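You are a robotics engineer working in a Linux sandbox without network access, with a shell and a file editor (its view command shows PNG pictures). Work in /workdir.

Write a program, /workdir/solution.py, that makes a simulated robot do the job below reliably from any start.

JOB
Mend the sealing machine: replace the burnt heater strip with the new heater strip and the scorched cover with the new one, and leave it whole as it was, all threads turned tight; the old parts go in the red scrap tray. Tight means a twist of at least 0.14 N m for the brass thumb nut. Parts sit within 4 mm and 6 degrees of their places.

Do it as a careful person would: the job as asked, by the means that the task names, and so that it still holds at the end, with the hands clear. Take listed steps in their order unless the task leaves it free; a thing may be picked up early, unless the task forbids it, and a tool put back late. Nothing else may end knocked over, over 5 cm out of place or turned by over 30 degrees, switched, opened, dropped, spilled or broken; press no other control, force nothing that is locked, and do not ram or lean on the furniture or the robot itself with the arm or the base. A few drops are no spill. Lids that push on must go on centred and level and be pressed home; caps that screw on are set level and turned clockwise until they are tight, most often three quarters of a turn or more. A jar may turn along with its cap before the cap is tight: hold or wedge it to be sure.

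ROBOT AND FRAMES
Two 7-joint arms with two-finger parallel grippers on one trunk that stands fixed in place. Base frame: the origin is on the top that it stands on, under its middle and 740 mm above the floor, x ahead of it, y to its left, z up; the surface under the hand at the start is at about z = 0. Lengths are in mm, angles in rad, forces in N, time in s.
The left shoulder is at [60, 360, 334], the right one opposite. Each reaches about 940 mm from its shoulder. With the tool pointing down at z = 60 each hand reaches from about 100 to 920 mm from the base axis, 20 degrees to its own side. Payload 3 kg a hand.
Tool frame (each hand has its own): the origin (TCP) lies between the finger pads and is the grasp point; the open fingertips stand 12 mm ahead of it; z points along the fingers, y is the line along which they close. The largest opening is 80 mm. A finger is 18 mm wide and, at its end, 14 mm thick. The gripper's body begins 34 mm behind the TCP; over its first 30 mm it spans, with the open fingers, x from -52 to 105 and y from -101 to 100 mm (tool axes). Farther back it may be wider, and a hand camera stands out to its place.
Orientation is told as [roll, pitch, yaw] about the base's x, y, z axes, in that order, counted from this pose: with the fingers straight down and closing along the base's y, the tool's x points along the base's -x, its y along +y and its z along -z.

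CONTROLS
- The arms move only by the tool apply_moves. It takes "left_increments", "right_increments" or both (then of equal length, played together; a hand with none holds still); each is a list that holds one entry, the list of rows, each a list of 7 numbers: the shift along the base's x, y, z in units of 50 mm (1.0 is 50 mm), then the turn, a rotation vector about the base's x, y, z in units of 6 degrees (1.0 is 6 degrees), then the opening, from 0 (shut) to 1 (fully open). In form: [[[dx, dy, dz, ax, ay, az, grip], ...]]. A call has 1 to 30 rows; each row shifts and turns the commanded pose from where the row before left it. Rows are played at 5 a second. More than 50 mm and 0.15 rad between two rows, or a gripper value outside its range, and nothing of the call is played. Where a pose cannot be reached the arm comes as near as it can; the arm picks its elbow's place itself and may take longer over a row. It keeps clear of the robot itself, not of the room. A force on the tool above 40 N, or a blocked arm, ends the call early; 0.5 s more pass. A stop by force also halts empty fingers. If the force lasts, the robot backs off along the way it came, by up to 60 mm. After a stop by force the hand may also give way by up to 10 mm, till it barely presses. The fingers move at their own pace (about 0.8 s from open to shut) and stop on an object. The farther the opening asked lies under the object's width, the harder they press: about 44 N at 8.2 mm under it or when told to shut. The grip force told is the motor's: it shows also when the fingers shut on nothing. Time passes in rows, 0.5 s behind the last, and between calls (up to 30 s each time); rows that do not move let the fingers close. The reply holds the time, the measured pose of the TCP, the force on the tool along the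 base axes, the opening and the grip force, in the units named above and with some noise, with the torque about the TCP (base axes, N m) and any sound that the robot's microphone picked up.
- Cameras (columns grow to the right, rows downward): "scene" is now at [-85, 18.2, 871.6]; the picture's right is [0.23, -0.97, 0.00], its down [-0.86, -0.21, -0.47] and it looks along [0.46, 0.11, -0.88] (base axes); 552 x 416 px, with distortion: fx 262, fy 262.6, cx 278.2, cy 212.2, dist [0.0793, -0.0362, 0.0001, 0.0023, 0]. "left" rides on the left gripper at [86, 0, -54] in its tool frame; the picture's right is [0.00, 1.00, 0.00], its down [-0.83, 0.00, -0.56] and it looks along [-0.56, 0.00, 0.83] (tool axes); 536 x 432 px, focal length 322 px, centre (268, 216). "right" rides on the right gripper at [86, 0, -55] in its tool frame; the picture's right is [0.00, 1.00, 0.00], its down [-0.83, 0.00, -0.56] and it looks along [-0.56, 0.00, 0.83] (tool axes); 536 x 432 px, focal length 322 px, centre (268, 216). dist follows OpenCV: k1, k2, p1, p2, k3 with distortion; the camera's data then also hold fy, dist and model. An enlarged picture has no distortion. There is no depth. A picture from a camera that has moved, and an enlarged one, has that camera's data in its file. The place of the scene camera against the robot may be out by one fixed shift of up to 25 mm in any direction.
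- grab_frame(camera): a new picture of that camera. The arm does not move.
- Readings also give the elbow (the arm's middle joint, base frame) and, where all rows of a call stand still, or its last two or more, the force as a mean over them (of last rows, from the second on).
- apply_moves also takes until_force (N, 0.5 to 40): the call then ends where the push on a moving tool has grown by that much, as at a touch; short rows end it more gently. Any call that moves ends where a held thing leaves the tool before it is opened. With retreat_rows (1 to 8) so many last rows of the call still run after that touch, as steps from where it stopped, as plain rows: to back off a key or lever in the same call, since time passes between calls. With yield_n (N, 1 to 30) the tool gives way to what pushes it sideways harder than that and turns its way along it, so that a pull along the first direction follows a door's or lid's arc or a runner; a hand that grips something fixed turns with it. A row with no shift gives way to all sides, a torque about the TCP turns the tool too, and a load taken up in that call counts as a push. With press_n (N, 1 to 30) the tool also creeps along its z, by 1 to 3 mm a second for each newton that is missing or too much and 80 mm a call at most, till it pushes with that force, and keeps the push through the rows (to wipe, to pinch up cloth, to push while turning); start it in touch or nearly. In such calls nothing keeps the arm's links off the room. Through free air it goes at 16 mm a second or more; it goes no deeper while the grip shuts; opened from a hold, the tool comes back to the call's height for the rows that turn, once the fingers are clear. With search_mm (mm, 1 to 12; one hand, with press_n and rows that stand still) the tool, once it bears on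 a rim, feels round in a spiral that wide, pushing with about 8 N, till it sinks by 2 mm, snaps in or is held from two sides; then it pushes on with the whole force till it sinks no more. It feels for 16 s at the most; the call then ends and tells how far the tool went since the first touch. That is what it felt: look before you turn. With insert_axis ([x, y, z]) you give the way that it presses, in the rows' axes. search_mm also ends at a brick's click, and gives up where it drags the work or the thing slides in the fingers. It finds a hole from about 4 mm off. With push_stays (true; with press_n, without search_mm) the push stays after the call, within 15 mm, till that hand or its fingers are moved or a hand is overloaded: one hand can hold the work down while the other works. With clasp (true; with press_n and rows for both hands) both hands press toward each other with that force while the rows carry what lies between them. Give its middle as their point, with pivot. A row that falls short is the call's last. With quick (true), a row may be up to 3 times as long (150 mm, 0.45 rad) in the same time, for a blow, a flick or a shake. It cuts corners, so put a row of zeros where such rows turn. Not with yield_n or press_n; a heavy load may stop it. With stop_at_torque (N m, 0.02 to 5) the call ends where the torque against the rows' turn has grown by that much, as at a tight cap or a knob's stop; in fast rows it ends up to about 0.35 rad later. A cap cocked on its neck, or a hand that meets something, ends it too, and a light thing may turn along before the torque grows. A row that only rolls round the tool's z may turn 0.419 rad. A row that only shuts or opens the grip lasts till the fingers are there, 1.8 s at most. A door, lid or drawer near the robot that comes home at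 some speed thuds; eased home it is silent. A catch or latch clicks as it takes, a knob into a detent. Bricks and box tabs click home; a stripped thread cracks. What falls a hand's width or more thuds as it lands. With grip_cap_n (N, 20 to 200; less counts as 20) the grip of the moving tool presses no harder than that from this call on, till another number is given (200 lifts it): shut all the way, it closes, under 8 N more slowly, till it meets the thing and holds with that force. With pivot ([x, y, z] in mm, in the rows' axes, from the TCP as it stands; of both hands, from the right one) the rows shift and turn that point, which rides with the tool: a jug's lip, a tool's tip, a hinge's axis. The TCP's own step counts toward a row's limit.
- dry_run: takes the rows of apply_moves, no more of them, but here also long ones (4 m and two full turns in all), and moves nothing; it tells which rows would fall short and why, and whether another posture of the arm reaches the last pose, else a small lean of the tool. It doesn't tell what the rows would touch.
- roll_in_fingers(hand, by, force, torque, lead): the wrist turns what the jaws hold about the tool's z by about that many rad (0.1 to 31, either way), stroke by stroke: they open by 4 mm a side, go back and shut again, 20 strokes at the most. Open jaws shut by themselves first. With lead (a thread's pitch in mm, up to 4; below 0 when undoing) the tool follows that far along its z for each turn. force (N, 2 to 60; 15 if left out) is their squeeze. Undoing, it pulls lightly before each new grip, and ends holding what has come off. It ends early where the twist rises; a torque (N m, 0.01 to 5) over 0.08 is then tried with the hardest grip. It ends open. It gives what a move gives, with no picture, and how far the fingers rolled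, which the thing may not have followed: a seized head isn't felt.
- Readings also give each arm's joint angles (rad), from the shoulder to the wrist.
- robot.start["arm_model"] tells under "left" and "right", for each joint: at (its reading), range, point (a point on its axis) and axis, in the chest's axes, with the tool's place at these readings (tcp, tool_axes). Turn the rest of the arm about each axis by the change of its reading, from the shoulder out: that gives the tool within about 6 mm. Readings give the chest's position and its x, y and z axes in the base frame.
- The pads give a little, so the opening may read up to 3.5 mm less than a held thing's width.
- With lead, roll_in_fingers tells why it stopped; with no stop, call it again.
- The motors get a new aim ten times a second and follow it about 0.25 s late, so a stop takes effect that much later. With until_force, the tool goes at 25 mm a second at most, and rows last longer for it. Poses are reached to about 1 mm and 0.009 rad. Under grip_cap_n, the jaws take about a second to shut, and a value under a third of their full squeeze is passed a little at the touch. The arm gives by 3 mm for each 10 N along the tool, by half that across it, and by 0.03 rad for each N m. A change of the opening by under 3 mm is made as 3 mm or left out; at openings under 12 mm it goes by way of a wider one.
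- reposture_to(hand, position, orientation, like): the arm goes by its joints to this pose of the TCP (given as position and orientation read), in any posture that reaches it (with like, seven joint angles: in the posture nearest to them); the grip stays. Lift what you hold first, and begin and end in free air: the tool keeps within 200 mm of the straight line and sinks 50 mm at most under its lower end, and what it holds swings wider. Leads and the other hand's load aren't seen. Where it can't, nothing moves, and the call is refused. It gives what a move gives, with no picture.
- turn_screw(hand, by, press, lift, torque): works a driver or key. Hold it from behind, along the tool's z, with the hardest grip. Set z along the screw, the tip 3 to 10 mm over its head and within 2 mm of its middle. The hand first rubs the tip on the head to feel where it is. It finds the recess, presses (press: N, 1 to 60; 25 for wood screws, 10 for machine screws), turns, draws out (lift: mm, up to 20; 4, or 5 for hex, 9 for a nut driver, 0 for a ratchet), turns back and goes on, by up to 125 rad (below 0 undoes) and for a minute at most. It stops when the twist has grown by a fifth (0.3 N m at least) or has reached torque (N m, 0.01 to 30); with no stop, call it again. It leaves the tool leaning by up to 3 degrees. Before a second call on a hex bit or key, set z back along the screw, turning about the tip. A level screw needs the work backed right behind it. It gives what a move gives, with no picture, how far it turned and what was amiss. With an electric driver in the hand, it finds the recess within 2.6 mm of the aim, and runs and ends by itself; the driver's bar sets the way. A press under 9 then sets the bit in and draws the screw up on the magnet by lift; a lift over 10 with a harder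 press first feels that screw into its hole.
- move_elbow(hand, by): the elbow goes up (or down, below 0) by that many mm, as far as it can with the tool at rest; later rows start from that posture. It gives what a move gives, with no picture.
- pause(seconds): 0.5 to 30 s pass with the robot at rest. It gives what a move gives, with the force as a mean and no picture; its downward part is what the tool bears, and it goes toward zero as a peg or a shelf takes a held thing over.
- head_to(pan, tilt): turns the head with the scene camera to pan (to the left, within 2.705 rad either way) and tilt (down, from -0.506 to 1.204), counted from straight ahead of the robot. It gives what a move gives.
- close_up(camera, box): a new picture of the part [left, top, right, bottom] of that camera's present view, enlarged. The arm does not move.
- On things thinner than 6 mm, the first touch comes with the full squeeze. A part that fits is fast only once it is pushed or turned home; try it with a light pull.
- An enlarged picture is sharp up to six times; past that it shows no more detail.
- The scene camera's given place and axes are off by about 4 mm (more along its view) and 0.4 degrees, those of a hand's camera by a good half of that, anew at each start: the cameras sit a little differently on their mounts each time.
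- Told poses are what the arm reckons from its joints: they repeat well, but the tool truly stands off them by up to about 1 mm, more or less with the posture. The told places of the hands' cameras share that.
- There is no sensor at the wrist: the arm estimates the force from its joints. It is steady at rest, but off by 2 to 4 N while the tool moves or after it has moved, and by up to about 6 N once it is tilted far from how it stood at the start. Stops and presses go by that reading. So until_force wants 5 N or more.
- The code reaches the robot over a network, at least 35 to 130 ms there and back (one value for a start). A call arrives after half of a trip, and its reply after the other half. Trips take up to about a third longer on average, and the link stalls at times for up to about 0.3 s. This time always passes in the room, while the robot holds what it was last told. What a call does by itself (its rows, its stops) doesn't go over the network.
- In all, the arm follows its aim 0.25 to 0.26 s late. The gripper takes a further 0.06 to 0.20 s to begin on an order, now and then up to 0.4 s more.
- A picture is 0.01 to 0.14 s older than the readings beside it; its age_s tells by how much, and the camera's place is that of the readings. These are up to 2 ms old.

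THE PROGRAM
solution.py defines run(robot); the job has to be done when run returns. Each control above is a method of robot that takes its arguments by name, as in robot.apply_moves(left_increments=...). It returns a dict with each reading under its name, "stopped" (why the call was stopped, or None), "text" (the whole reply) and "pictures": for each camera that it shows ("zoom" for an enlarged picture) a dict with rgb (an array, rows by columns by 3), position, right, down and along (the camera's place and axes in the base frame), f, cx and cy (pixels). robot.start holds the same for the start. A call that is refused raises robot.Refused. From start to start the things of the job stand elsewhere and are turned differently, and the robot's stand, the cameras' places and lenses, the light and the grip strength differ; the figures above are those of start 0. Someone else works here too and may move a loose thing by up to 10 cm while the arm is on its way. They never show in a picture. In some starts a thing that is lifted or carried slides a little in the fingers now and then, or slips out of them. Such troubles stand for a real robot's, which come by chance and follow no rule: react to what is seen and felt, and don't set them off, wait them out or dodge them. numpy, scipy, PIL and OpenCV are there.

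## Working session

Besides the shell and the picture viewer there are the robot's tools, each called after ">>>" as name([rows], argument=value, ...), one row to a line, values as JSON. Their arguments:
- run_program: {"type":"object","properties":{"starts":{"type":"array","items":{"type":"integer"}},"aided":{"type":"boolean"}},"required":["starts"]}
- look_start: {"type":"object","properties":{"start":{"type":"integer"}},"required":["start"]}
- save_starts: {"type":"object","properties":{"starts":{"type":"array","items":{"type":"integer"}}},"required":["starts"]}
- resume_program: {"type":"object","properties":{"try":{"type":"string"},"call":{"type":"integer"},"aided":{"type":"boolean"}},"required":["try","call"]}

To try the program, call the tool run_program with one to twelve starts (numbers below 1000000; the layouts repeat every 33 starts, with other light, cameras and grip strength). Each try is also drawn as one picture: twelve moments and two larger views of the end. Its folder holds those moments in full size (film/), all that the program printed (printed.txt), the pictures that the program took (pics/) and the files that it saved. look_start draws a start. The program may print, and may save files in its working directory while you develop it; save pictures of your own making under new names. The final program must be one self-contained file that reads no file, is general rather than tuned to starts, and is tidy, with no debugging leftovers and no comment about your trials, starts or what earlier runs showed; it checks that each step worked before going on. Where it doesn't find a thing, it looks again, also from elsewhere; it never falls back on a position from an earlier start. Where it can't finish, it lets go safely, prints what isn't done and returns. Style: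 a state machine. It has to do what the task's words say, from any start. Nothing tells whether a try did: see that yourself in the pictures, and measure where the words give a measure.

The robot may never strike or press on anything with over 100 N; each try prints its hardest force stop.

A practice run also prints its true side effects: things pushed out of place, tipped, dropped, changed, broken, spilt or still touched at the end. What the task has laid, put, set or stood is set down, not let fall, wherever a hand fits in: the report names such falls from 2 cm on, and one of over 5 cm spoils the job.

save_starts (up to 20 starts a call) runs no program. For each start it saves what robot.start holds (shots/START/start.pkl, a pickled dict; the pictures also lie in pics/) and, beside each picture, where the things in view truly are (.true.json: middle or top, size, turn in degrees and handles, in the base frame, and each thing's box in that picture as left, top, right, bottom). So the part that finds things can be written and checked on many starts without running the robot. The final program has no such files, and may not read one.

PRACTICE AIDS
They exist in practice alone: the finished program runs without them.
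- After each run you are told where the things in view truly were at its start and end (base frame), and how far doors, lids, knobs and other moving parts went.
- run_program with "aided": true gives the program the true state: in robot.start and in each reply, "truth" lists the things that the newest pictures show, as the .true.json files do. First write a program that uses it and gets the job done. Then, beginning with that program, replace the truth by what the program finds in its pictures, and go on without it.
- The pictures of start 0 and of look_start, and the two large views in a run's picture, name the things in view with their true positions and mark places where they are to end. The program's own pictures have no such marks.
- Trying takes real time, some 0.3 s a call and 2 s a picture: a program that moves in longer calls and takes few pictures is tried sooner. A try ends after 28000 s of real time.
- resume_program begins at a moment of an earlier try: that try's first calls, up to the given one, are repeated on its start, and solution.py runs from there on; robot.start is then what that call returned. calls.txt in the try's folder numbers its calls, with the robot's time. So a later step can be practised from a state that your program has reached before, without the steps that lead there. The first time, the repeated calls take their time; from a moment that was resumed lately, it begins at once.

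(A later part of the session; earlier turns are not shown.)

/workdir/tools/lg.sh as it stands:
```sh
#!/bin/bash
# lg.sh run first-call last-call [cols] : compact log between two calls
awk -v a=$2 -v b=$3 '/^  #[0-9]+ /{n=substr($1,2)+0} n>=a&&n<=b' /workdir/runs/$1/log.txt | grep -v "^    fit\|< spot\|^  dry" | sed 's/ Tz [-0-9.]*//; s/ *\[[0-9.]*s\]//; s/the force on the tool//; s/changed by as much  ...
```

```bash
cd /workdir; bash tools/lg.sh 044_start263 708 838 150 | grep -v "apply n4 \|repos\|route" | head -90
```

```text
== STATE new_cover_on call 708 t 1445.4
   (1 None)
#710 1450.3 L apply n18 [276.8, 267.3, 109.0] [-31.9  29.4 -11.1] F [0.9, 1.5, 1.0] w 54.0 q [ 0.1  0.3 -0.3]   
< hover new cover  -> (22.0 1.9 23.3 | -168.5 -29.5 174.27)
#712 1452.0 L apply n3 [292.2, 264.6, 51.1] [-31.9  29.5 -11.1] F [0.5, 1.6, 2.1] w 54.0 q [ 0.1  0.3 -0.2]   
#717 1461.1 L apply n19 [276.3, 267.3, 22.4] [-31.8  29.6 -11.9] F [0.1, 1.4, 1.4] w 54.0 q [ 0.1  0.3 -0.2] {'until_force': 8.0}  
< close_in new cover  -> True
#719 1463.5 L apply n2 [276.3, 267.3, 22.4] [-31.8  29.6 -11.9] F [-0.1, 1.5, 1.1] w 40.3 q [ 0.1  0.3 -0.2]   
< close_on new cover -> True
#720 1467.9 L apply n19 [275.7, 267.1, 45.4] [-31.8  29.6 -11.9] F [0.6, 2.5, 1.0] w 40.3 q [ 0.1  0.3 -0.2] {'until_force': 12.0}  
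#721 1468.9 L apply n2 [275.6, 267.2, 55.7] [-31.8  29.6 -11.9] F [1.4, 1.9, 0.4] w 40.3 q [ 0.1  0.3 -0.3]   
#724 1473.7 L apply n17 [362.6, 25.3, 399.4] [-31.2  -0.  -89.8] F [1.3, 0.1, -2.2] w 40.1 q [ 0.1  0.2 -0.8]   
#726 1475.7 R apply n6 [400.0, -249.7, 349.7] [0.1 0.1 0.2] F [-0.8, 1.0, 0.3] w 80.0 q [0.3 0.  0.3]   
HOLD new cover pic 133 (-1.7 -0.1 -0.3 | 0.0 2.8 0.46) 
#730 1482.1 R apply n19 [351.0, -61.4, 398.9] [27.3  0.4 89.9] F [-2.1, -0.9, 0.9] w 38.4 q [ 1.  -0.7 -0.7]   
#731 1488.8 R apply n30 [320.5, 0.2, 398.8] [27.3  0.4 89.9] F [-0.3, -1.4, 0.4] w 38.4 q [ 1.1 -0.6 -0.7] {'until_force': 8.0}  
#733 1491.4 R apply n2 [319.3, 1.1, 398.3] [27.2  0.3 90.1] F [0.7, -3.8, 1.2] w 21.7 q [ 1.1 -0.6 -0.7]   
#734 1492.8 L apply n2 [362.6, 25.0, 398.8] [-31.4   0.2 -89.8] F [1.1, 0.7, -0.5] w 80.0 q [ 0.1  0.2 -0.8]   
#735 1495.0 L apply n8 [399.2, 84.9, 398.9] [-31.3   0.3 -89.8] F [1.9, -0.8, -0.5] w 80.0 q [ 0.1  0.1 -0.8]   
#737 1500.0 L apply n21 [519.2, 441.4, 420.4] [ 0.  -0.1  0.2] F [0.6, 1.1, -0.7] w 80.0 q [-0.4  0.2 -0.2]   
HOLD new cover pic 134 (1.7 -0.1 -0.2 | -0.0 -4.2 0.05) 
< turn_over  -> None
#741 1510.2 R apply n30 [202.4, 30.2, 192.7] [80.9 27.  22. ] F [-0.5, -0.4, -1.4] w 20.3 q [ 1.3 -0.2 -0.4]   
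#742 1513.0 R apply n11 [167.9, 37.8, 114.3] [89.8 33.9  0. ] F [0.7, 0.1, -1.3] w 20.3 q [ 1.5 -0.2 -0.2]   
HOLD new cover pic 135 (-0.2 -0.2 0.0 | 0.0 4.9 0.24) 
#744 1514.5 R apply n2 [167.9, 36.2, 112.6] [89.8 28.9 -0.1] F [-1.5, 1.0, -0.8] w 20.3 q [ 1.5 -0.2 -0.2]   
#747 1518.8 R apply n30 [192.7, 35.2, 91.4] [89.8 28.9 -0.1] F [-0.4, 1.4, 2.6] w 20.3 q [ 1.5 -0.2 -0.2] {'until_force': 6} stopped in row 4 (right h
HOLD new cover pic 136 (0.2 -0.0 1.0 | 0.0 2.3 0.26) 
< lower_onto   -> 21.35
#749 1521.7 R apply n9 [192.7, 34.9, 120.1] [89.8 28.9 -0.1] F [-1.4, -0.2, -0.4] w 20.3 q [ 1.5 -0.2 -0.2]   
#751 1523.8 R apply n7 [167.3, 34.0, 109.9] [89.4 27.1 -0.2] F [0.0, 0.0, 0.4] w 20.3 q [ 1.5 -0.2 -0.2]   
HOLD new cover pic 137 (-1.7 0.2 -10.1 | 0.0 -2.0 -0.18) 
#753 1525.8 R apply n2 [168.1, 37.3, 121.4] [89.4 28.9 -0.2] F [0.1, -0.6, 0.2] w 20.3 q [ 1.5 -0.2 -0.2]   
#758 1535.3 R apply n30 [193.0, 37.4, 91.5] [89.6 28.9 -0.1] F [-0.7, 1.2, -0.9] w 20.3 q [ 1.5 -0.2 -0.2] {'until_force': 6} stopped in row 16 (right
< lower_onto   -> 11.31
#760 1538.2 R apply n9 [193.7, 36.7, 119.7] [89.6 28.8 -0.1] F [-0.3, -0.5, -0.6] w 20.3 q [ 1.5 -0.2 -0.2]   
#762 1540.3 R apply n7 [168.2, 37.0, 121.1] [89.6 28.8 -0.1] F [-0.1, 1.3, -0.5] w 20.3 q [ 1.5 -0.1 -0.2]   
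#764 1542.3 R apply n2 [168.2, 37.9, 121.1] [90.1 28.3 -0.1] F [-0.1, 1.1, -0.7] w 20.3 q [ 1.5 -0.1 -0.2]   
#771 1554.7 R apply n30 [193.1, 38.7, 91.4] [89.6 28.7 -0.1] F [-1.0, 0.0, 1.0] w 20.3 q [ 1.4 -0.1 -0.2] {'until_force': 6} stopped in row 17 (right 
< lower_onto   -> 9.9
#773 1557.6 R apply n9 [192.9, 37.5, 119.9] [90.1 28.2 -0.1] F [-1.5, 0.6, -0.1] w 20.3 q [ 1.4 -0.1 -0.2]   
#775 1559.8 R apply n7 [168.0, 36.8, 121.9] [90.2 27.6  0.2] F [-1.0, 0.1, 0.4] w 20.3 q [ 1.4 -0.1 -0.2]   
#777 1561.7 R apply n2 [168.0, 35.1, 120.7] [90.7 28.1  0.2] F [-1.3, -0.9, 0.2] w 20.3 q [ 1.4 -0.1 -0.2]   
#782 1571.0 R apply n30 [192.4, 35.7, 91.4] [89.9 28.6 -0.4] F [-0.2, -0.3, 0.1] w 20.3 q [ 1.4 -0.1 -0.2] {'until_force': 6} stopped in row 15 (right
< lower_onto   -> 11.18
#784 1573.8 R apply n9 [192.2, 35.6, 120.4] [89.9 28.6 -0.4] F [-1.5, -0.3, -0.1] w 20.3 q [ 1.4 -0.1 -0.2]   
#786 1576.0 R apply n7 [168.1, 37.0, 120.6] [90.2 28.6  0.2] F [-0.6, 0.1, -1.1] w 20.3 q [ 1.4 -0.1 -0.2]   
#788 1578.0 R apply n2 [167.1, 36.8, 121.7] [90.2 28.1  0.2] F [-0.3, 0.2, -0.6] w 20.3 q [ 1.4 -0.1 -0.2]   
#794 1589.0 R apply n30 [191.6, 36.9, 91.6] [90.1 28.5 -0.3] F [-1.5, -0.5, 0.8] w 20.3 q [ 1.4 -0.1 -0.2] {'until_force': 6} stopped in row 17 (right
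< lower_onto   -> 10.77
#796 1591.9 R apply n9 [191.2, 37.0, 120.6] [90.1 28.4 -0.2] F [0.4, -0.2, 0.2] w 20.3 q [ 1.4 -0.1 -0.2]   
#798 1593.9 R apply n6 [167.9, 36.7, 121.0] [90.4 27.9  0.2] F [0.6, -0.3, -0.2] w 20.3 q [ 1.4 -0.  -0.2]   
#800 1595.8 R apply n2 [168.9, 36.9, 120.2] [90.4 28.4  0.1] F [1.0, -0.1, 0.4] w 20.3 q [ 1.4 -0.  -0.2]   
#807 1607.8 R apply n30 [193.9, 37.3, 91.0] [90.1 28.4  0.2] F [0.0, -1.3, 0.0] w 20.3 q [ 1.3 -0.  -0.2] {'until_force': 6} stopped in row 15 (right 
< lower_onto   -> 10.43
#809 1610.7 R apply n9 [193.2, 37.1, 119.8] [90.2 28.4  0.2] F [0.0, 0.3, -0.5] w 20.3 q [ 1.3 -0.  -0.2]   
#811 1613.0 R apply n7 [167.6, 37.1, 121.6] [90.6 28.4  0.3] F [-0.5, 0.1, -1.2] w 20.3 q [ 1.3 -0.  -0.1]   
#813 1615.0 R apply n2 [167.5, 39.9, 121.8] [90.4 27.9 -0.3] F [-0.6, 0.1, 0.1] w 20.3 q [ 1.4 -0.  -0.1]   
#820 1627.3 R apply n30 [192.9, 39.3, 91.4] [89.8 28.  -0.1] F [-0.8, -0.2, 0.9] w 20.3 q [ 1.3 -0.  -0.2] {'until_force': 6} stopped in row 17 (right
< lower_onto   -> 10.67
#822 1630.2 R apply n9 [192.6, 39.1, 119.6] [89.8 27.9 -0.1] F [-0.9, -0.4, -1.0] w 20.3 q [ 1.3 -0.  -0.2]   
#824 1632.4 R apply n7 [167.3, 37.3, 120.7] [90.6 27.3  0.2] F [-0.2, 0.7, -0.8] w 20.3 q [ 1.3  0.  -0.1]   
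#826 1634.3 R apply n2 [167.4, 34.4, 122.0] [90.6 26.9  0.2] F [0.2, 1.0, -0.7] w 20.3 q [ 1.3  0.  -0.1]   
#833 1649.4 R apply n30 [193.7, 34.7, 80.4] [90.1 27.2  0. ] F [-0.8, 3.6, 1.8] w 20.3 q [ 1.3  0.  -0.2] {'until_force': 6}  
< lower_onto   -> -2.53
#835 1652.0 R apply n2 [193.5, 33.6, 77.5] [90.2 27.7 -0. ] F [-1.6, 0.6, 1.9] w 38.4 q [ 1.3  0.  -0.2]   
#836 1653.2 R apply n3 [193.3, 43.5, 95.4] [90.2 27.7 -0. ] F [-0.6, 0.8, -1.2] w 38.4 q [ 1.3  0.  -0.2]   
#837 1654.4 R apply n3 [192.7, 43.5, 160.2] [90.2 27.4  0. ] F [0.9, 1.1, 0.7] w 38.4 q [ 1.3  0.  -0.2]   
== STATE frame_on call 838 t 1654.4
```

>>> run_program(starts=[297,298,299,300,301,302,303,304,305,306,307,308], aided=true)

```text
start 297: the program ran to its end; ended at 937 s after 510 calls; force stops 0; side effects: none; picture: runs/045_start297/film.png
truly, at the start (base frame, mm): bar sealer middle [286.0, 144.0, 44.0], turned -87.0 degrees; new heater strip middle [255.0, 448.0, 21.0], turned -3.0 degrees; new cover middle [258.0, 510.0, 15.0], turned -3.0 degrees; clip frame middle [261.0, 142.0, 66.0], turned -87.0 degrees; brass thumb nut middle [253.0, 270.0, 74.0], turned -87.0 degrees; brass thumb nut middle [268.0, 14.0, 74.0], turned -87.0 degrees; burnt heater strip middle [261.0, 142.0, 65.0], turned -87.0 degrees; scorched cover middle [261.0, 142.0, 61.0], turned -87.0 degrees; red scrap tray top [281.0, -158.0, 6.0], turned -92.0 degrees; bar sealer arm middle [382.0, 149.0, 122.0], turned to 135.0 degrees (shut 0.0, open 135.0); sealer leaflet middle [543.0, 155.0, 133.0], turned -87.0 degrees; spares tray middle [256.0, 484.0, 9.0], turned -93.0 degrees; red scrap tray middle [281.0, -158.0, 12.0], turned -92.0 degrees
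truly, at the end (base frame, mm): bar sealer middle [286.0, 143.0, 44.0], turned -87.0 degrees; new heater strip middle [261.0, 142.0, 64.0], turned -87.0 degrees; new cover middle [261.0, 142.0, 61.0], turned -87.0 degrees; clip frame middle [261.0, 142.0, 66.0], turned -87.0 degrees; brass thumb nut middle [254.0, 269.0, 74.0], turned -138.0 degrees; brass thumb nut middle [267.0, 14.0, 74.0], turned 51.0 degrees; burnt heater strip middle [278.0, -190.0, 9.0], turned 177.0 degrees; scorched cover middle [282.0, -132.0, 15.0], turned 178.0 degrees; red scrap tray top [281.0, -158.0, 6.0], turned -92.0 degrees; red scrap tray middle [281.0, -158.0, 12.0], turned -92.0 degrees; bar sealer arm middle [382.0, 148.0, 122.0], turned to 135.0 degrees (shut 0.0, open 135.0); sealer leaflet middle [543.0, 155.0, 133.0], turned -87.0 degrees
truly, parts that move: bar sealer arm turns from 0 (shut) to 135 (open) degrees: 135 at the start, 135 to 135 on the way, 135 at the end
The sealer is mended.
t 937.2

start 298: the program ran to its end; ended at 922 s after 494 calls; force stops 0; side effects: none; picture: runs/045_start298/film.png
truly, at the start (base frame, mm): bar sealer middle [286.0, 125.0, 44.0], turned -90.0 degrees; new heater strip middle [331.0, 453.0, 21.0], turned 5.0 degrees; new cover middle [325.0, 515.0, 15.0], turned 5.0 degrees; clip frame middle [261.0, 125.0, 66.0], turned -90.0 degrees; brass thumb nut middle [262.0, 253.0, 74.0], turned -90.0 degrees; brass thumb nut middle [260.0, -3.0, 74.0], turned -90.0 degrees; burnt heater strip middle [261.0, 125.0, 65.0], turned -90.0 degrees; scorched cover middle [261.0, 125.0, 61.0], turned -90.0 degrees; red scrap tray top [294.0, -122.0, 6.0], turned -90.0 degrees; bar sealer arm middle [383.0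, 124.0, 122.0], turned to 135.0 degrees (shut 0.0, open 135.0); sealer leaflet middle [572.0, 156.0, 133.0], turned -90.0 degrees; spares tray middle [327.0, 489.0, 9.0], turned -85.0 degrees; red scrap tray middle [294.0, -122.0, 12.0], turned -90.0 degrees
truly, at the end (base frame, mm): bar sealer middle [285.0, 125.0, 44.0], turned -90.0 degrees; new heater strip middle [260.0, 124.0, 64.0], turned -90.0 degrees; new cover middle [260.0, 124.0, 61.0], turned -91.0 degrees; clip frame middle [260.0, 125.0, 66.0], turned -90.0 degrees; brass thumb nut middle [261.0, 253.0, 74.0], turned 42.0 degrees; brass thumb nut middle [259.0, -3.0, 74.0], turned 5.0 degrees; burnt heater strip middle [294.0, -154.0, 9.0], turned 180.0 degrees; scorched cover middle [352.0, -97.0, 15.0], turned 179.0 degrees; red scrap tray top [294.0, -122.0, 6.0], turned -90.0 degrees; red scrap tray middle [294.0, -122.0, 12.0], turned -90.0 degrees; bar sealer arm middle [382.0, 124.0, 122.0], turned to 135.0 degrees (shut 0.0, open 135.0); sealer leaflet middle [572.0, 156.0, 133.0], turned -90.0 degrees
truly, parts that move: bar sealer arm turns from 0 (shut) to 135 (open) degrees: 135 at the start, 135 to 135 on the way, 135 at the end
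The sealer is mended.
t 921.5

start 299: the program ran to its end; ended at 874 s after 467 calls; force stops 0; side effects: none; picture: runs/045_start299/film.png
truly, at the start (base frame, mm): bar sealer middle [289.0, 152.0, 44.0], turned -85.0 degrees; new heater strip middle [307.0, 454.0, 21.0], turned -6.0 degrees; new cover middle [314.0, 516.0, 15.0], turned -6.0 degrees; clip frame middle [264.0, 150.0, 66.0], turned -85.0 degrees; brass thumb nut middle [253.0, 278.0, 74.0], turned -85.0 degrees; brass thumb nut middle [276.0, 23.0, 74.0], turned -85.0 degrees; burnt heater strip middle [264.0, 150.0, 65.0], turned -85.0 degrees; scorched cover middle [264.0, 150.0, 61.0], turned -85.0 degrees; red scrap tray top [255.0, -157.0, 6.0], turned -100.0 degrees; sealer leaflet middle [560.0, 158.0, 133.0], turned -90.0 degrees; bar sealer arm middle [386.0, 161.0, 122.0], turned to 135.0 degrees (shut 0.0, open 135.0); spares tray middle [311.0, 490.0, 9.0], turned -96.0 degrees
truly, at the end (base frame, mm): bar sealer middle [289.0, 152.0, 44.0], turned -85.0 degrees; new heater strip middle [264.0, 151.0, 64.0], turned -86.0 degrees; new cover middle [264.0, 150.0, 61.0], turned -85.0 degrees; clip frame middle [264.0, 150.0, 66.0], turned -86.0 degrees; brass thumb nut middle [253.0, 278.0, 74.0], turned 44.0 degrees; brass thumb nut middle [275.0, 23.0, 74.0], turned -75.0 degrees; burnt heater strip middle [245.0, -187.0, 9.0], turned 170.0 degrees; scorched cover middle [261.0, -132.0, 15.0], turned 170.0 degrees; red scrap tray top [255.0, -157.0, 6.0], turned -100.0 degrees; red scrap tray middle [255.0, -157.0, 12.0], turned -100.0 degrees; bar sealer arm middle [385.0, 161.0, 122.0], turned to 135.0 degrees (shut 0.0, open 135.0); sealer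 leaflet middle [560.0, 158.0, 133.0], turned -90.0 degrees
truly, parts that move: bar sealer arm turns from 0 (shut) to 135 (open) degrees: 135 at the start, 135 to 135 on the way, 135 at the end
The sealer is mended.
t 874.2

start 300: the program ran to its end; ended at 1075 s after 543 calls; force stops 0; side effects: none; picture: runs/045_start300/film.png
truly, at the start (base frame, mm): bar sealer middle [236.0, 151.0, 44.0], turned -87.0 degrees; new heater strip middle [295.0, 435.0, 21.0], turned -6.0 degrees; new cover middle [302.0, 496.0, 15.0], turned -6.0 degrees; clip frame middle [212.0, 149.0, 66.0], turned -87.0 degrees; brass thumb nut middle [204.0, 277.0, 74.0], turned -87.0 degrees; brass thumb nut middle [219.0, 21.0, 74.0], turned -87.0 degrees; burnt heater strip middle [212.0, 149.0, 65.0], turned -87.0 degrees; scorched cover middle [212.0, 149.0, 61.0], turned -87.0 degrees; red scrap tray top [372.0, -163.0, 6.0], turned -95.0 degrees; sealer leaflet middle [519.0, 156.0, 133.0], turned -90.0 degrees; bar sealer arm middle [333.0, 156.0, 122.0], turned to 135.0 degrees (shut 0.0, open 135.0); spares tray middle [299.0, 471.0, 9.0], turned -96.0 degrees; red scrap tray middle [372.0, -163.0, 12.0], turned -95.0 degrees
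truly, at the end (base frame, mm): bar sealer middle [236.0, 152.0, 44.0], turned -87.0 degrees; new heater strip middle [211.0, 151.0, 64.0], turned -87.0 degrees; new cover middle [211.0, 150.0, 61.0], turned -87.0 degrees; clip frame middle [211.0, 151.0, 66.0], turned -87.0 degrees; brass thumb nut middle [205.0, 279.0, 74.0], turned 9.0 degrees; brass thumb nut middle [218.0, 23.0, 74.0], turned -131.0 degrees; burnt heater strip middle [369.0, -193.0, 9.0], turned 175.0 degrees; scorched cover middle [376.0, -136.0, 15.0], turned 175.0 degrees; red scrap tray top [372.0, -163.0, 6.0], turned -95.0 degrees; red scrap tray middle [372.0, -163.0, 12.0], turned -95.0 degrees; sealer leaflet middle [519.0, 156.0, 133.0], turned -90.0 degrees
truly, parts that move: bar sealer arm turns from 0 (shut) to 135 (open) degrees: 135 at the start, 135 to 135 on the way, 135 at the end
right_nut_on: the right nut has left the fingers.
The sealer is mended.
t 1075.0

start 301: the program ran to its end; ended at 1027 s after 543 calls; force stops 1, the hardest at 40 N; side effects: none; picture: runs/045_start301/film.png
truly, at the start (base frame, mm): bar sealer middle [274.0, 157.0, 44.0], turned -90.0 degrees; new heater strip middle [331.0, 432.0, 21.0], turned 3.0 degrees; new cover middle [328.0, 494.0, 15.0], turned 3.0 degrees; clip frame middle [249.0, 157.0, 66.0], turned -90.0 degrees; brass thumb nut middle [249.0, 285.0, 74.0], turned -90.0 degrees; brass thumb nut middle [248.0, 29.0, 74.0], turned -90.0 degrees; burnt heater strip middle [249.0, 157.0, 65.0], turned -90.0 degrees; scorched cover middle [249.0, 157.0, 61.0], turned -90.0 degrees; red scrap tray top [264.0, -164.0, 6.0], turned -85.0 degrees; bar sealer arm middle [371.0, 156.0, 122.0],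 turned to 135.0 degrees (shut 0.0, open 135.0); sealer leaflet middle [544.0, 161.0, 133.0], turned -90.0 degrees; spares tray middle [329.0, 468.0, 9.0], turned -87.0 degrees
truly, at the end (base frame, mm): bar sealer middle [273.0, 157.0, 44.0], turned -91.0 degrees; new heater strip middle [248.0, 157.0, 64.0], turned -91.0 degrees; new cover middle [248.0, 157.0, 61.0], turned -91.0 degrees; clip frame middle [248.0, 157.0, 66.0], turned -91.0 degrees; brass thumb nut middle [250.0, 285.0, 74.0], turned 160.0 degrees; brass thumb nut middle [247.0, 29.0, 74.0], turned 93.0 degrees; burnt heater strip middle [263.0, -195.0, 9.0], turned -175.0 degrees; scorched cover middle [263.0, -139.0, 15.0], turned -176.0 degrees; red scrap tray top [264.0, -164.0, 6.0], turned -85.0 degrees; red scrap tray middle [264.0, -164.0, 12.0], turned -85.0 degrees; bar sealer arm middle [370.0, 156.0, 122.0], turned to 135.0 degrees (shut 0.0, open 135.0); sealer leaflet middle [544.0, 161.0, 133.0], turned -90.0 degrees
truly, parts that move: bar sealer arm turns from 0 (shut) to 135 (open) degrees: 135 at the start, 135 to 135 on the way, 135 at the end
right_nut_on: the right nut has left the fingers.
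frame_on: the clip frame has left the fingers.
The sealer is mended.
t 1026.5

start 302: the program ran to its end; ended at 947 s after 507 calls; force stops 0; side effects: none; picture: runs/045_start302/film.png
truly, at the start (base frame, mm): bar sealer middle [228.0, 122.0, 44.0], turned -93.0 degrees; new heater strip middle [281.0, 413.0, 21.0], turned 0.0 degrees; new cover middle [282.0, 475.0, 15.0], turned 0.0 degrees; clip frame middle [203.0, 123.0, 66.0], turned -93.0 degrees; brass thumb nut middle [210.0, 251.0, 74.0], turned -93.0 degrees; brass thumb nut middle [196.0, -5.0, 74.0], turned -93.0 degrees; burnt heater strip middle [203.0, 123.0, 65.0], turned -93.0 degrees; scorched cover middle [203.0, 123.0, 61.0], turned -93.0 degrees; red scrap tray top [225.0, -146.0, 6.0], turned -92.0 degrees; sealer leaflet middle [500.0, 152.0, 133.0], turned -90.0 degrees; bar sealer arm middle [325.0, 116.0, 122.0], turned to 135.0 degrees (shut 0.0, open 135.0); spares tray middle [281.0, 449.0, 9.0], turned -90.0 degrees
truly, at the end (base frame, mm): bar sealer middle [228.0, 123.0, 44.0], turned -93.0 degrees; new heater strip middle [203.0, 124.0, 64.0], turned -94.0 degrees; new cover middle [203.0, 124.0, 61.0], turned -93.0 degrees; clip frame middle [203.0, 124.0, 66.0], turned -94.0 degrees; brass thumb nut middle [210.0, 252.0, 74.0], turned -149.0 degrees; brass thumb nut middle [196.0, -4.0, 74.0], turned -136.0 degrees; burnt heater strip middle [226.0, -177.0, 9.0], turned 178.0 degrees; scorched cover middle [283.0, -122.0, 15.0], turned 178.0 degrees; red scrap tray top [225.0, -146.0, 6.0], turned -92.0 degrees; red scrap tray middle [225.0, -146.0, 12.0], turned -92.0 degrees; bar sealer arm middle [325.0, 117.0, 122.0], turned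 to 135.0 degrees (shut 0.0, open 135.0); sealer leaflet middle [500.0, 152.0, 133.0], turned -90.0 degrees
truly, parts that move: bar sealer arm turns from 0 (shut) to 135 (open) degrees: 135 at the start, 135 to 135 on the way, 135 at the end
The sealer is mended.
t 946.7

start 303: the program ran to its end; ended at 980 s after 535 calls; force stops 0; side effects: none; picture: runs/045_start303/film.png
truly, at the start (base frame, mm): bar sealer middle [285.0, 133.0, 44.0], turned -94.0 degrees; new heater strip middle [289.0, 458.0, 21.0], turned 14.0 degrees; new cover middle [273.0, 518.0, 15.0], turned 14.0 degrees; clip frame middle [260.0, 135.0, 66.0], turned -94.0 degrees; brass thumb nut middle [269.0, 263.0, 74.0], turned -94.0 degrees; brass thumb nut middle [252.0, 7.0, 74.0], turned -94.0 degrees; burnt heater strip middle [260.0, 135.0, 65.0], turned -94.0 degrees; scorched cover middle [260.0, 135.0, 61.0], turned -94.0 degrees; red scrap tray top [283.0, -155.0, 6.0], turned -80.0 degrees; bar sealer arm middle [382.0, 127.0, 122.0], turned to 135.0 degrees (shut 0.0, open 135.0); sealer leaflet middle [582.0, 176.0, 133.0], turned -90.0 degrees; spares tray middle [280.0, 493.0, 9.0], turned -76.0 degrees; red scrap tray middle [283.0, -155.0, 12.0], turned -80.0 degrees
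truly, at the end (base frame, mm): bar sealer middle [285.0, 133.0, 44.0], turned -94.0 degrees; new heater strip middle [260.0, 134.0, 64.0], turned -94.0 degrees; new cover middle [260.0, 134.0, 61.0], turned -94.0 degrees; clip frame middle [260.0, 135.0, 66.0], turned -94.0 degrees; brass thumb nut middle [268.0, 262.0, 74.0], turned 45.0 degrees; brass thumb nut middle [252.0, 7.0, 74.0], turned -134.0 degrees; burnt heater strip middle [291.0, -185.0, 9.0], turned -170.0 degrees; scorched cover middle [280.0, -128.0, 15.0], turned -170.0 degrees; red scrap tray top [283.0, -155.0, 6.0], turned -80.0 degrees; red scrap tray middle [283.0, -155.0, 12.0], turned -80.0 degrees; sealer leaflet middle [582.0, 176.0, 133.0], turned -90.0 degrees; bar sealer arm middle [382.0, 127.0, 122.0], turned to 135.0 degrees (shut 0.0, open 135.0)
truly, parts that move: bar sealer arm turns from 0 (shut) to 135 (open) degrees: 135 at the start, 135 to 135 on the way, 135 at the end
The sealer is mended.
t 980.0

start 304: the program ran to its end; ended at 928 s after 490 calls; force stops 0; side effects: none; picture: runs/045_start304/film.png
truly, at the start (base frame, mm): bar sealer middle [272.0, 152.0, 44.0], turned -91.0 degrees; new heater strip middle [361.0, 442.0, 21.0], turned -6.0 degrees; new cover middle [367.0, 504.0, 15.0], turned -6.0 degrees; clip frame middle [247.0, 152.0, 66.0], turned -91.0 degrees; brass thumb nut middle [248.0, 280.0, 74.0], turned -91.0 degrees; brass thumb nut middle [246.0, 24.0, 74.0], turned -91.0 degrees; burnt heater strip middle [247.0, 152.0, 65.0], turned -91.0 degrees; scorched cover middle [247.0, 152.0, 61.0], turned -91.0 degrees; red scrap tray top [246.0, -129.0, 6.0], turned -82.0 degrees; sealer leaflet middle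 [552.0, 154.0, 133.0], turned -89.0 degrees; bar sealer arm middle [369.0, 151.0, 122.0], turned to 135.0 degrees (shut 0.0, open 135.0); spares tray middle [364.0, 478.0, 9.0], turned -96.0 degrees
truly, at the end (base frame, mm): bar sealer middle [271.0, 151.0, 44.0], turned -91.0 degrees; new heater strip middle [246.0, 151.0, 64.0], turned -91.0 degrees; new cover middle [246.0, 151.0, 61.0], turned -91.0 degrees; clip frame middle [246.0, 151.0, 66.0], turned -91.0 degrees; brass thumb nut middle [248.0, 279.0, 74.0], turned 155.0 degrees; brass thumb nut middle [244.0, 23.0, 74.0], turned 135.0 degrees; burnt heater strip middle [252.0, -159.0, 9.0], turned -172.0 degrees; scorched cover middle [245.0, -104.0, 15.0], turned -172.0 degrees; red scrap tray top [246.0, -129.0, 6.0], turned -82.0 degrees; red scrap tray middle [246.0, -129.0, 12.0], turned -82.0 degrees; bar sealer arm middle [368.0, 149.0, 122.0], turned to 135.0 degrees (shut 0.0, open 135.0); sealer leaflet middle [552.0, 154.0, 133.0], turned -89.0 degrees; spares tray middle [364.0, 478.0, 9.0], turned -96.0 degrees
truly, parts that move: bar sealer arm turns from 0 (shut) to 135 (open) degrees: 135 at the start, 135 to 135 on the way, 135 at the end
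The sealer is mended.
t 927.6

start 305: the program ran to its end; ended at 895 s after 487 calls; force stops 0; side effects: none; picture: runs/045_start305/film.png
truly, at the start (base frame, mm): bar sealer middle [284.0, 113.0, 44.0], turned -94.0 degrees; new heater strip middle [288.0, 461.0, 21.0], turned 12.0 degrees; new cover middle [275.0, 522.0, 15.0], turned 12.0 degrees; clip frame middle [259.0, 115.0, 66.0], turned -94.0 degrees; brass thumb nut middle [267.0, 243.0, 74.0], turned -94.0 degrees; brass thumb nut middle [251.0, -13.0, 74.0], turned -94.0 degrees; burnt heater strip middle [259.0, 115.0, 65.0], turned -94.0 degrees; scorched cover middle [259.0, 115.0, 61.0], turned -94.0 degrees; red scrap tray top [253.0, -160.0, 6.0], turned -101.0 degrees; sealer leaflet middle [578.0, 159.0, 133.0], turned -89.0 degrees; bar sealer arm middle [380.0, 107.0, 122.0], turned to 135.0 degrees (shut 0.0, open 135.0); spares tray middle [280.0, 496.0, 9.0], turned -78.0 degrees
truly, at the end (base frame, mm): bar sealer middle [283.0, 113.0, 44.0], turned -94.0 degrees; new heater strip middle [258.0, 114.0, 64.0], turned -94.0 degrees; new cover middle [258.0, 115.0, 61.0], turned -94.0 degrees; clip frame middle [258.0, 114.0, 66.0], turned -94.0 degrees; brass thumb nut middle [266.0, 242.0, 74.0], turned -137.0 degrees; brass thumb nut middle [250.0, -13.0, 74.0], turned -132.0 degrees; burnt heater strip middle [247.0, -190.0, 9.0], turned 169.0 degrees; scorched cover middle [285.0, -140.0, 15.0], turned 169.0 degrees; red scrap tray top [253.0, -160.0, 6.0], turned -101.0 degrees; red scrap tray middle [253.0, -160.0, 12.0], turned -101.0 degrees; bar sealer arm middle [380.0, 107.0, 122.0], turned to 135.0 degrees (shut 0.0, open 135.0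); sealer leaflet middle [578.0, 159.0, 133.0], turned -89.0 degrees
truly, parts that move: bar sealer arm turns from 0 (shut) to 135 (open) degrees: 135 at the start, 135 to 135 on the way, 135 at the end
The sealer is mended.
t 895.2

start 306: the program ran to its end; ended at 969 s after 492 calls; force stops 0; side effects: none; picture: runs/045_start306/film.png
truly, at the start (base frame, mm): bar sealer middle [270.0, 158.0, 44.0], turned -90.0 degrees; new heater strip middle [265.0, 436.0, 21.0], turned -3.0 degrees; new cover middle [269.0, 498.0, 15.0], turned -3.0 degrees; clip frame middle [245.0, 158.0, 66.0], turned -90.0 degrees; brass thumb nut middle [245.0, 286.0, 74.0], turned -90.0 degrees; brass thumb nut middle [245.0, 30.0, 74.0], turned -90.0 degrees; burnt heater strip middle [245.0, 158.0, 65.0], turned -90.0 degrees; scorched cover middle [245.0, 158.0, 61.0], turned -90.0 degrees; red scrap tray top [239.0, -97.0, 6.0], turned -86.0 degrees; sealer leaflet middle [571.0, 151.0, 133.0], turned -91.0 degrees; bar sealer arm middle [367.0, 158.0, 122.0], turned to 135.0 degrees (shut 0.0, open 135.0); spares tray middle [267.0, 472.0, 9.0], turned -93.0 degrees
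truly, at the end (base frame, mm): bar sealer middle [269.0, 157.0, 44.0], turned -90.0 degrees; new heater strip middle [245.0, 158.0, 64.0], turned -90.0 degrees; new cover middle [244.0, 158.0, 61.0], turned -90.0 degrees; clip frame middle [244.0, 157.0, 66.0], turned -90.0 degrees; brass thumb nut middle [245.0, 285.0, 74.0], turned 142.0 degrees; brass thumb nut middle [244.0, 29.0, 74.0], turned -129.0 degrees; burnt heater strip middle [239.0, -128.0, 9.0], turned -177.0 degrees; scorched cover middle [181.0, -74.0, 15.0], turned -176.0 degrees; red scrap tray top [239.0, -97.0, 6.0], turned -86.0 degrees; red scrap tray middle [239.0, -97.0, 12.0], turned -86.0 degrees; bar sealer arm middle [366.0, 157.0, 122.0], turned to 135.0 degrees (shut 0.0, open 135.0); sealer leaflet middle [571.0, 151.0, 133.0], turned -91.0 degrees
truly, parts that move: bar sealer arm turns from 0 (shut) to 135 (open) degrees: 135 at the start, 135 to 135 on the way, 135 at the end
The sealer is mended.
t 969.3

start 307: the program ran to its end; ended at 1005 s after 532 calls; force stops 0; side effects: none; picture: runs/045_start307/film.png
truly, at the start (base frame, mm): bar sealer middle [270.0, 158.0, 44.0], turned -90.0 degrees; new heater strip middle [322.0, 457.0, 21.0], turned 3.0 degrees; new cover middle [319.0, 519.0, 15.0], turned 3.0 degrees; bar sealer arm middle [367.0, 158.0, 122.0], turned to 135.0 degrees (shut 0.0, open 135.0); sealer leaflet middle [520.0, 155.0, 133.0], turned -93.0 degrees; spares tray middle [320.0, 493.0, 9.0], turned -87.0 degrees; red scrap tray middle [266.0, -155.0, 12.0], turned -90.0 degrees
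truly, at the end (base frame, mm): bar sealer middle [269.0, 158.0, 44.0], turned -90.0 degrees; new heater strip middle [244.0, 158.0, 64.0], turned -91.0 degrees; new cover middle [244.0, 158.0, 61.0], turned -90.0 degrees; brass thumb nut middle [245.0, 286.0, 74.0], turned -130.0 degrees; brass thumb nut middle [244.0, 30.0, 74.0], turned 51.0 degrees; burnt heater strip middle [266.0, -187.0, 9.0], turned 179.0 degrees; scorched cover middle [267.0, -131.0, 15.0], turned 179.0 degrees; red scrap tray middle [266.0, -155.0, 12.0], turned -90.0 degrees; bar sealer arm middle [366.0, 157.0, 122.0], turned to 135.0 degrees (shut 0.0, open 135.0); sealer leaflet middle [520.0, 155.0, 133.0], turned -93.0 degrees
truly, parts that move: bar sealer arm turns from 0 (shut) to 135 (open) degrees: 135 at the start, 135 to 135 on the way, 135 at the end
frame_on: the clip frame has left the fingers.
The sealer is mended.
t 1004.6

start 308: the program ran to its end; ended at 910 s after 483 calls; force stops 0; side effects: none; picture: runs/045_start308/film.png
truly, at the start (base frame, mm): bar sealer middle [287.0, 121.0, 44.0], turned -90.0 degrees; new heater strip middle [279.0, 439.0, 21.0], turned -8.0 degrees; new cover middle [287.0, 501.0, 15.0], turned -8.0 degrees; clip frame middle [262.0, 121.0, 66.0], turned -90.0 degrees; brass thumb nut middle [261.0, 249.0, 74.0], turned -90.0 degrees; brass thumb nut middle [262.0, -7.0, 74.0], turned -90.0 degrees; burnt heater strip middle [262.0, 121.0, 65.0], turned -90.0 degrees; scorched cover middle [262.0, 121.0, 61.0], turned -90.0 degrees; red scrap tray top [295.0, -156.0, 6.0], turned -85.0 degrees; bar sealer arm middle [384.0, 122.0, 122.0], turned to 135.0 degrees (shut 0.0, open 135.0); spares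 tray middle [284.0, 475.0, 9.0], turned -98.0 degrees; sealer leaflet middle [538.0, 159.0, 133.0], turned -91.0 degrees; red scrap tray middle [295.0, -156.0, 12.0], turned -85.0 degrees
truly, at the end (base frame, mm): bar sealer middle [286.0, 120.0, 44.0], turned -90.0 degrees; new heater strip middle [261.0, 121.0, 64.0], turned -90.0 degrees; new cover middle [261.0, 120.0, 61.0], turned -90.0 degrees; clip frame middle [261.0, 120.0, 66.0], turned -89.0 degrees; brass thumb nut middle [261.0, 248.0, 74.0], turned -66.0 degrees; brass thumb nut middle [262.0, -8.0, 74.0], turned -87.0 degrees; burnt heater strip middle [296.0, -188.0, 9.0], turned -175.0 degrees; scorched cover middle [348.0, -126.0, 15.0], turned -175.0 degrees; red scrap tray top [295.0, -156.0, 6.0], turned -85.0 degrees; red scrap tray middle [295.0, -156.0, 12.0], turned -85.0 degrees; bar sealer arm middle [383.0, 120.0, 122.0], turned to 135.0 degrees (shut 0.0, open 135.0); sealer leaflet middle [538.0, 159.0, 133.0], turned -91.0 degrees
truly, parts that move: bar sealer arm turns from 0 (shut) to 135 (open) degrees: 135 at the start, 135 to 135 on the way, 135 at the end
The sealer is mended.
t 909.8
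```

```bash
cd /workdir; awk '/^  #[0-9]+ /{n=substr($1,2)+0} n>=362&&n<=384' runs/045_start301/log.txt | grep -v "^  dry" | sed 's/ *\[[0-9.]*s\]//; s/^ *//' | cut -c1-260; echo; awk '/^  #[0-9]+ /{n=substr($1,2)+0} n>=328&&n<=400' runs/045_start303/log.txt | grep -v "^  dry" | grep "fit\|HOLD\|until_force\|<" | grep -v route | sed 's/ *\[[0-9.]*s\]//; s/^ *//' | cut -c1-200
```

```text
#363 690.5 R apply n2 [304.4, 27.5, 66.1] [-0.7 -0.1  0. ] F [-0.6, 0.9, -0.2] Tz -0.18 w 19.8 q [0.6 0.4 1.3]   
< close_on right nut -> True
#364 694.8 R apply n19 [304.0, 26.9, 89.2] [-0.7 -0.1  0. ] F [1.0, -0.3, -1.2] Tz -0.14 w 19.8 q [0.6 0.4 1.2] {'until_force': 12.0}  
#365 695.8 R apply n2 [304.0, 26.6, 99.4] [-0.7 -0.1  0. ] F [0.5, 0.8, -1.1] Tz -0.25 w 19.8 q [0.5 0.4 1.2]   
fit right nut pic [62] d (0.0 0.1 0.3 | -0.0 0.0 -0.00) s0.93 n72 sp [0.   0.09 0.07] truth err [-0.4 -0.3  0.6] -67.69 tilt 0
< route right   -> z112 (247.5 29.3 113.0 | -180.0 0.0 -110.66)
#368 699.7 R apply n16 [247.1, 28.6, 112.5] [69.1  0.1  0.3] F [0.9, -1.1, -0.8] Tz -0.16 w 19.8 q [0.4 0.7 0.1]   
#369 700.6 R move_ n0 [247.1, 28.6, 112.5] [69.1  0.1  0.3] F [0.7, -1.0, -0.8] Tz -0.17 w 19.8 q [0.4 0.7 0.1] {'by': 120}  {'right hand out of reach, ': 'row 1'}
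< over_stud right nut -> [-20.66 159.34]
#374 702.8 R apply n7 [246.9, 28.3, 112.5] [29.6 -0.3 -0. ] F [0.6, 0.5, -0.4] Tz -0.27 w 19.8 q [0.5 0.6 0.7]   
fit right nut pic [63] d (-0.0 -0.0 -0.0 | 0.0 -0.0 -0.00) s0.93 n70 sp [0.   0.09 0.07] truth err [-0.4  0.2  0.7] -67.38 tilt 0
#376 706.2 R apply n13 [246.7, 28.3, 112.6] [109.8   0.   -0.2] F [0.6, -0.6, -0.6] Tz -0.2 w 19.8 q [ 0.3  0.8 -0.6]   
fit right nut pic [64] d (0.0 -0.0 -0.0 | 0.0 0.0 -0.00) s0.93 n72 sp [0.   0.09 0.06] truth err [-0.2 -0.1  0.8] -67.22 tilt 0
fit sealer pic [63, 64] d (-0.0 -0.7 0.0 | -0.0 -0.0 -0.25) s0.81 n61 sp [0.08 0.11 0.12] truth err [0.6 0.2 0. ] -0.91 tilt 0
< sight_stud right nut  -> None
#378 708.8 R apply n9 [247.9, 29.6, 98.7] [69.9 -0.1 -0.2] F [1.5, 0.9, -0.3] Tz -0.2 w 19.8 q [0.5 0.6 0.1]   
#379 710.1 R apply n4 [247.9, 29.7, 99.1] [69.4 -0.1 -0.2] F [0.4, 0.1, -0.3] Tz -0.13 w 19.8 q [0.5 0.6 0.1]   
#380 714.7 R apply n26 [247.4, 29.2, 86.0] [69.4  0.  -0.2] F [0.8, -0.4, -0.6] Tz -0.15 w 19.8 q [0.5 0.6 0.2] {'until_force': 6} stopped in row 20 (right hand): the force on the tool passed its limit at 40 N (the readin 
< lower_onto    -> 0.19
#381 715.8 R apply n2 [247.4, 29.2, 86.0] [69.4  0.  -0.2] F [0.3, 0.2, -0.9] Tz -0.23 w 28.8 q [0.5 0.6 0.2]   
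#382 716.8 R apply n2 [247.4, 29.2, 86.0] [69.4  0.  -0.2] F [0.4, 0.3, -0.9] Tz -0.24 w 28.8 q [0.5 0.6 0.2]   
#383 718.1 R apply n4 [247.5, 29.6, 86.8] [160.    0.1   0. ] F [0.6, 0.2, -1.0] Tz -0.17 w 28.8 q [ 0.2  0.8 -1.2]   
#384 723.2 R apply n20 [247.7, 29.6, 85.6] [159.4   0.    0.2] F [0.8, 0.5, 0.9] Tz -0.09 w 28.8 q [ 0.2  0.8 -1.2]   

#329 643.3 R apply n19 [309.5, 2.7, 66.5] [-3.4  0.1  0.1] F [1.0, -1.3, 1.0] Tz 0.28 w 31.5 q [ 1.  -0.1  1. ] {'until_force': 8.0}  
fit right nut pic [55] d (-0.1 -0.1 0.3 | -0.0 0.0 -0.00) s0.98 n79 sp [0.37 0.07 0.25] truth err [-0.1 -1.   0.3] -20.74 tilt 0
< spot right nut -> 0.18
< close_in right nut  -> True
< close_on right nut -> True
#332 649.0 R apply n19 [309.0, 1.8, 89.9] [-3.8  0.1  0.1] F [0.2, -0.8, -1.0] Tz 0.09 w 19.7 q [ 1.  -0.1  1. ] {'until_force': 12.0}  
fit right nut pic [56] d (-0.0 -0.0 0.3 | 0.0 -0.0 0.00) s0.92 n73 sp [0.   0.09 0.07] truth err [-0.4 -0.8 -0.5] -21.78 tilt 0
< over_stud right nut -> [-23.74 156.26]
fit right nut pic [57] d (-0.0 -0.0 0.0 | 0.0 -0.0 0.00) s0.92 n71 sp [0.   0.09 0.07] truth err [ 0.2 -1.1 -0.3] -21.30 tilt 0
fit right nut pic [58] d (-0.0 -0.0 -0.0 | 0.0 -0.0 0.00) s0.93 n73 sp [0.   0.09 0.06] truth err [ 0.9 -1.3 -0.2] -21.72 tilt 0
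fit sealer pic [57, 58] d (0.7 -0.1 -0.0 | -0.0 -0.0 -0.03) s0.88 n63 sp [0.07 0.12 0.11] truth err [ 0.5 -0.9 -0. ] 0.24 tilt 0
< sight_stud right nut  -> None
#351 672.2 R apply n25 [252.5, 7.4, 95.5] [65.9  0.2 -0.1] F [-0.1, -0.6, -1.6] Tz 0.08 w 19.7 q [ 0.9  0.1 -0. ] {'until_force': 6} stopped in row 10 (right hand): the force on the tool changed by as
fit right nut pic [59] d (-0.0 -0.0 0.0 | 0.0 -0.0 0.00) s0.94 n71 sp [0.   0.09 0.07] truth err [ 0.4 -1.1  0.2] -22.11 tilt 0
< lower_onto    -> 9.2
< over_stud right nut -> [-23.76 156.24]
fit right nut pic [60] d (-0.0 0.0 -0.0 | -0.0 -0.0 0.00) s0.93 n72 sp [0.   0.09 0.07] truth err [-0.4 -1.3  0.2] -21.42 tilt 0
fit right nut pic [61] d (-0.0 -0.0 -0.0 | 0.0 -0.0 0.00) s0.93 n72 sp [0.   0.09 0.06] truth err [ 0.1 -1.2  0.4] -21.95 tilt 0
fit sealer pic [60, 61] d (-0.2 0.3 -0.1 | -0.0 -0.0 -0.00) s0.90 n66 sp [0.07 0.1  0.11] truth err [ 0.2 -1.1 -0.1] 0.23 tilt 0
< sight_stud right nut  -> None
#365 686.9 R apply n25 [252.0, 7.7, 95.8] [66.5  0.   0.2] F [0.0, -0.6, -0.3] Tz 0.12 w 19.7 q [ 0.9  0.2 -0. ] {'until_force': 6} stopped in row 10 (right hand): the force on the tool changed by as 
fit right nut pic [62] d (-0.0 -0.0 0.0 | 0.0 -0.0 0.00) s0.94 n72 sp [0.   0.09 0.07] truth err [-0.2 -0.7  0.5] -21.48 tilt 0
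< lower_onto    -> 9.51
< over_stud right nut -> [-23.77 156.23]
fit right nut pic [63] d (-0.0 0.0 -0.0 | -0.0 -0.0 0.00) s0.93 n72 sp [0.   0.09 0.07] truth err [-0.4 -1.3  0.5] -21.70 tilt 0
fit right nut pic [64] d (-0.0 -0.0 -0.0 | -0.0 -0.0 0.00) s0.93 n72 sp [0.   0.09 0.06] truth err [ 0.1 -1.3  0.5] -22.00 tilt 0
fit sealer pic [63, 64] d (-0.0 0.1 -0.1 | -0.0 -0.0 0.07) s0.89 n65 sp [0.07 0.12 0.12] truth err [ 0.2 -1.1 -0.1] 0.30 tilt 0
< sight_stud right nut  -> None
#382 705.2 R apply n26 [252.3, 8.8, 96.2] [66.4  0.1  0. ] F [0.3, -0.2, 0.0] Tz 0.07 w 19.7 q [ 0.9  0.2 -0. ] {'until_force': 6} stopped in row 7 (right hand): the force on the tool changed by as mu
fit right nut pic [65] d (-0.0 -0.0 0.0 | 0.0 -0.0 0.00) s0.94 n71 sp [0.   0.09 0.07] truth err [ 0.1 -0.7 -0.1] -21.59 tilt 0
< lower_onto    -> 9.92
< over_stud right nut -> [-23.7 156.3]
fit right nut pic [66] d (-0.0 0.0 -0.0 | -0.0 -0.0 0.00) s0.92 n71 sp [0.   0.09 0.07] truth err [ 0.2 -1.4 -0.2] -21.82 tilt 0
fit right nut pic [67] d (-0.0 0.0 -0.0 | -0.0 -0.0 0.00) s0.94 n73 sp [0.   0.09 0.06] truth err [-0.2 -1.   0.2] -22.18 tilt 0
fit sealer pic [66, 67] d (-0.1 -0.1 0.0 | -0.0 -0.0 -0.04) s0.90 n66 sp [0.07 0.11 0.12] truth err [ 0.3 -1.1  0. ] 0.26 tilt 0
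< sight_stud right nut  -> None
#396 722.3 R apply n26 [252.0, 6.4, 86.0] [66.3  0.2  0.1] F [0.8, -0.9, 1.0] Tz 0.1 w 19.7 q [0.8 0.2 0. ] {'until_force': 6} stopped in row 21 (right hand): the force on the tool changed by as much 
< lower_onto    -> -0.32
```

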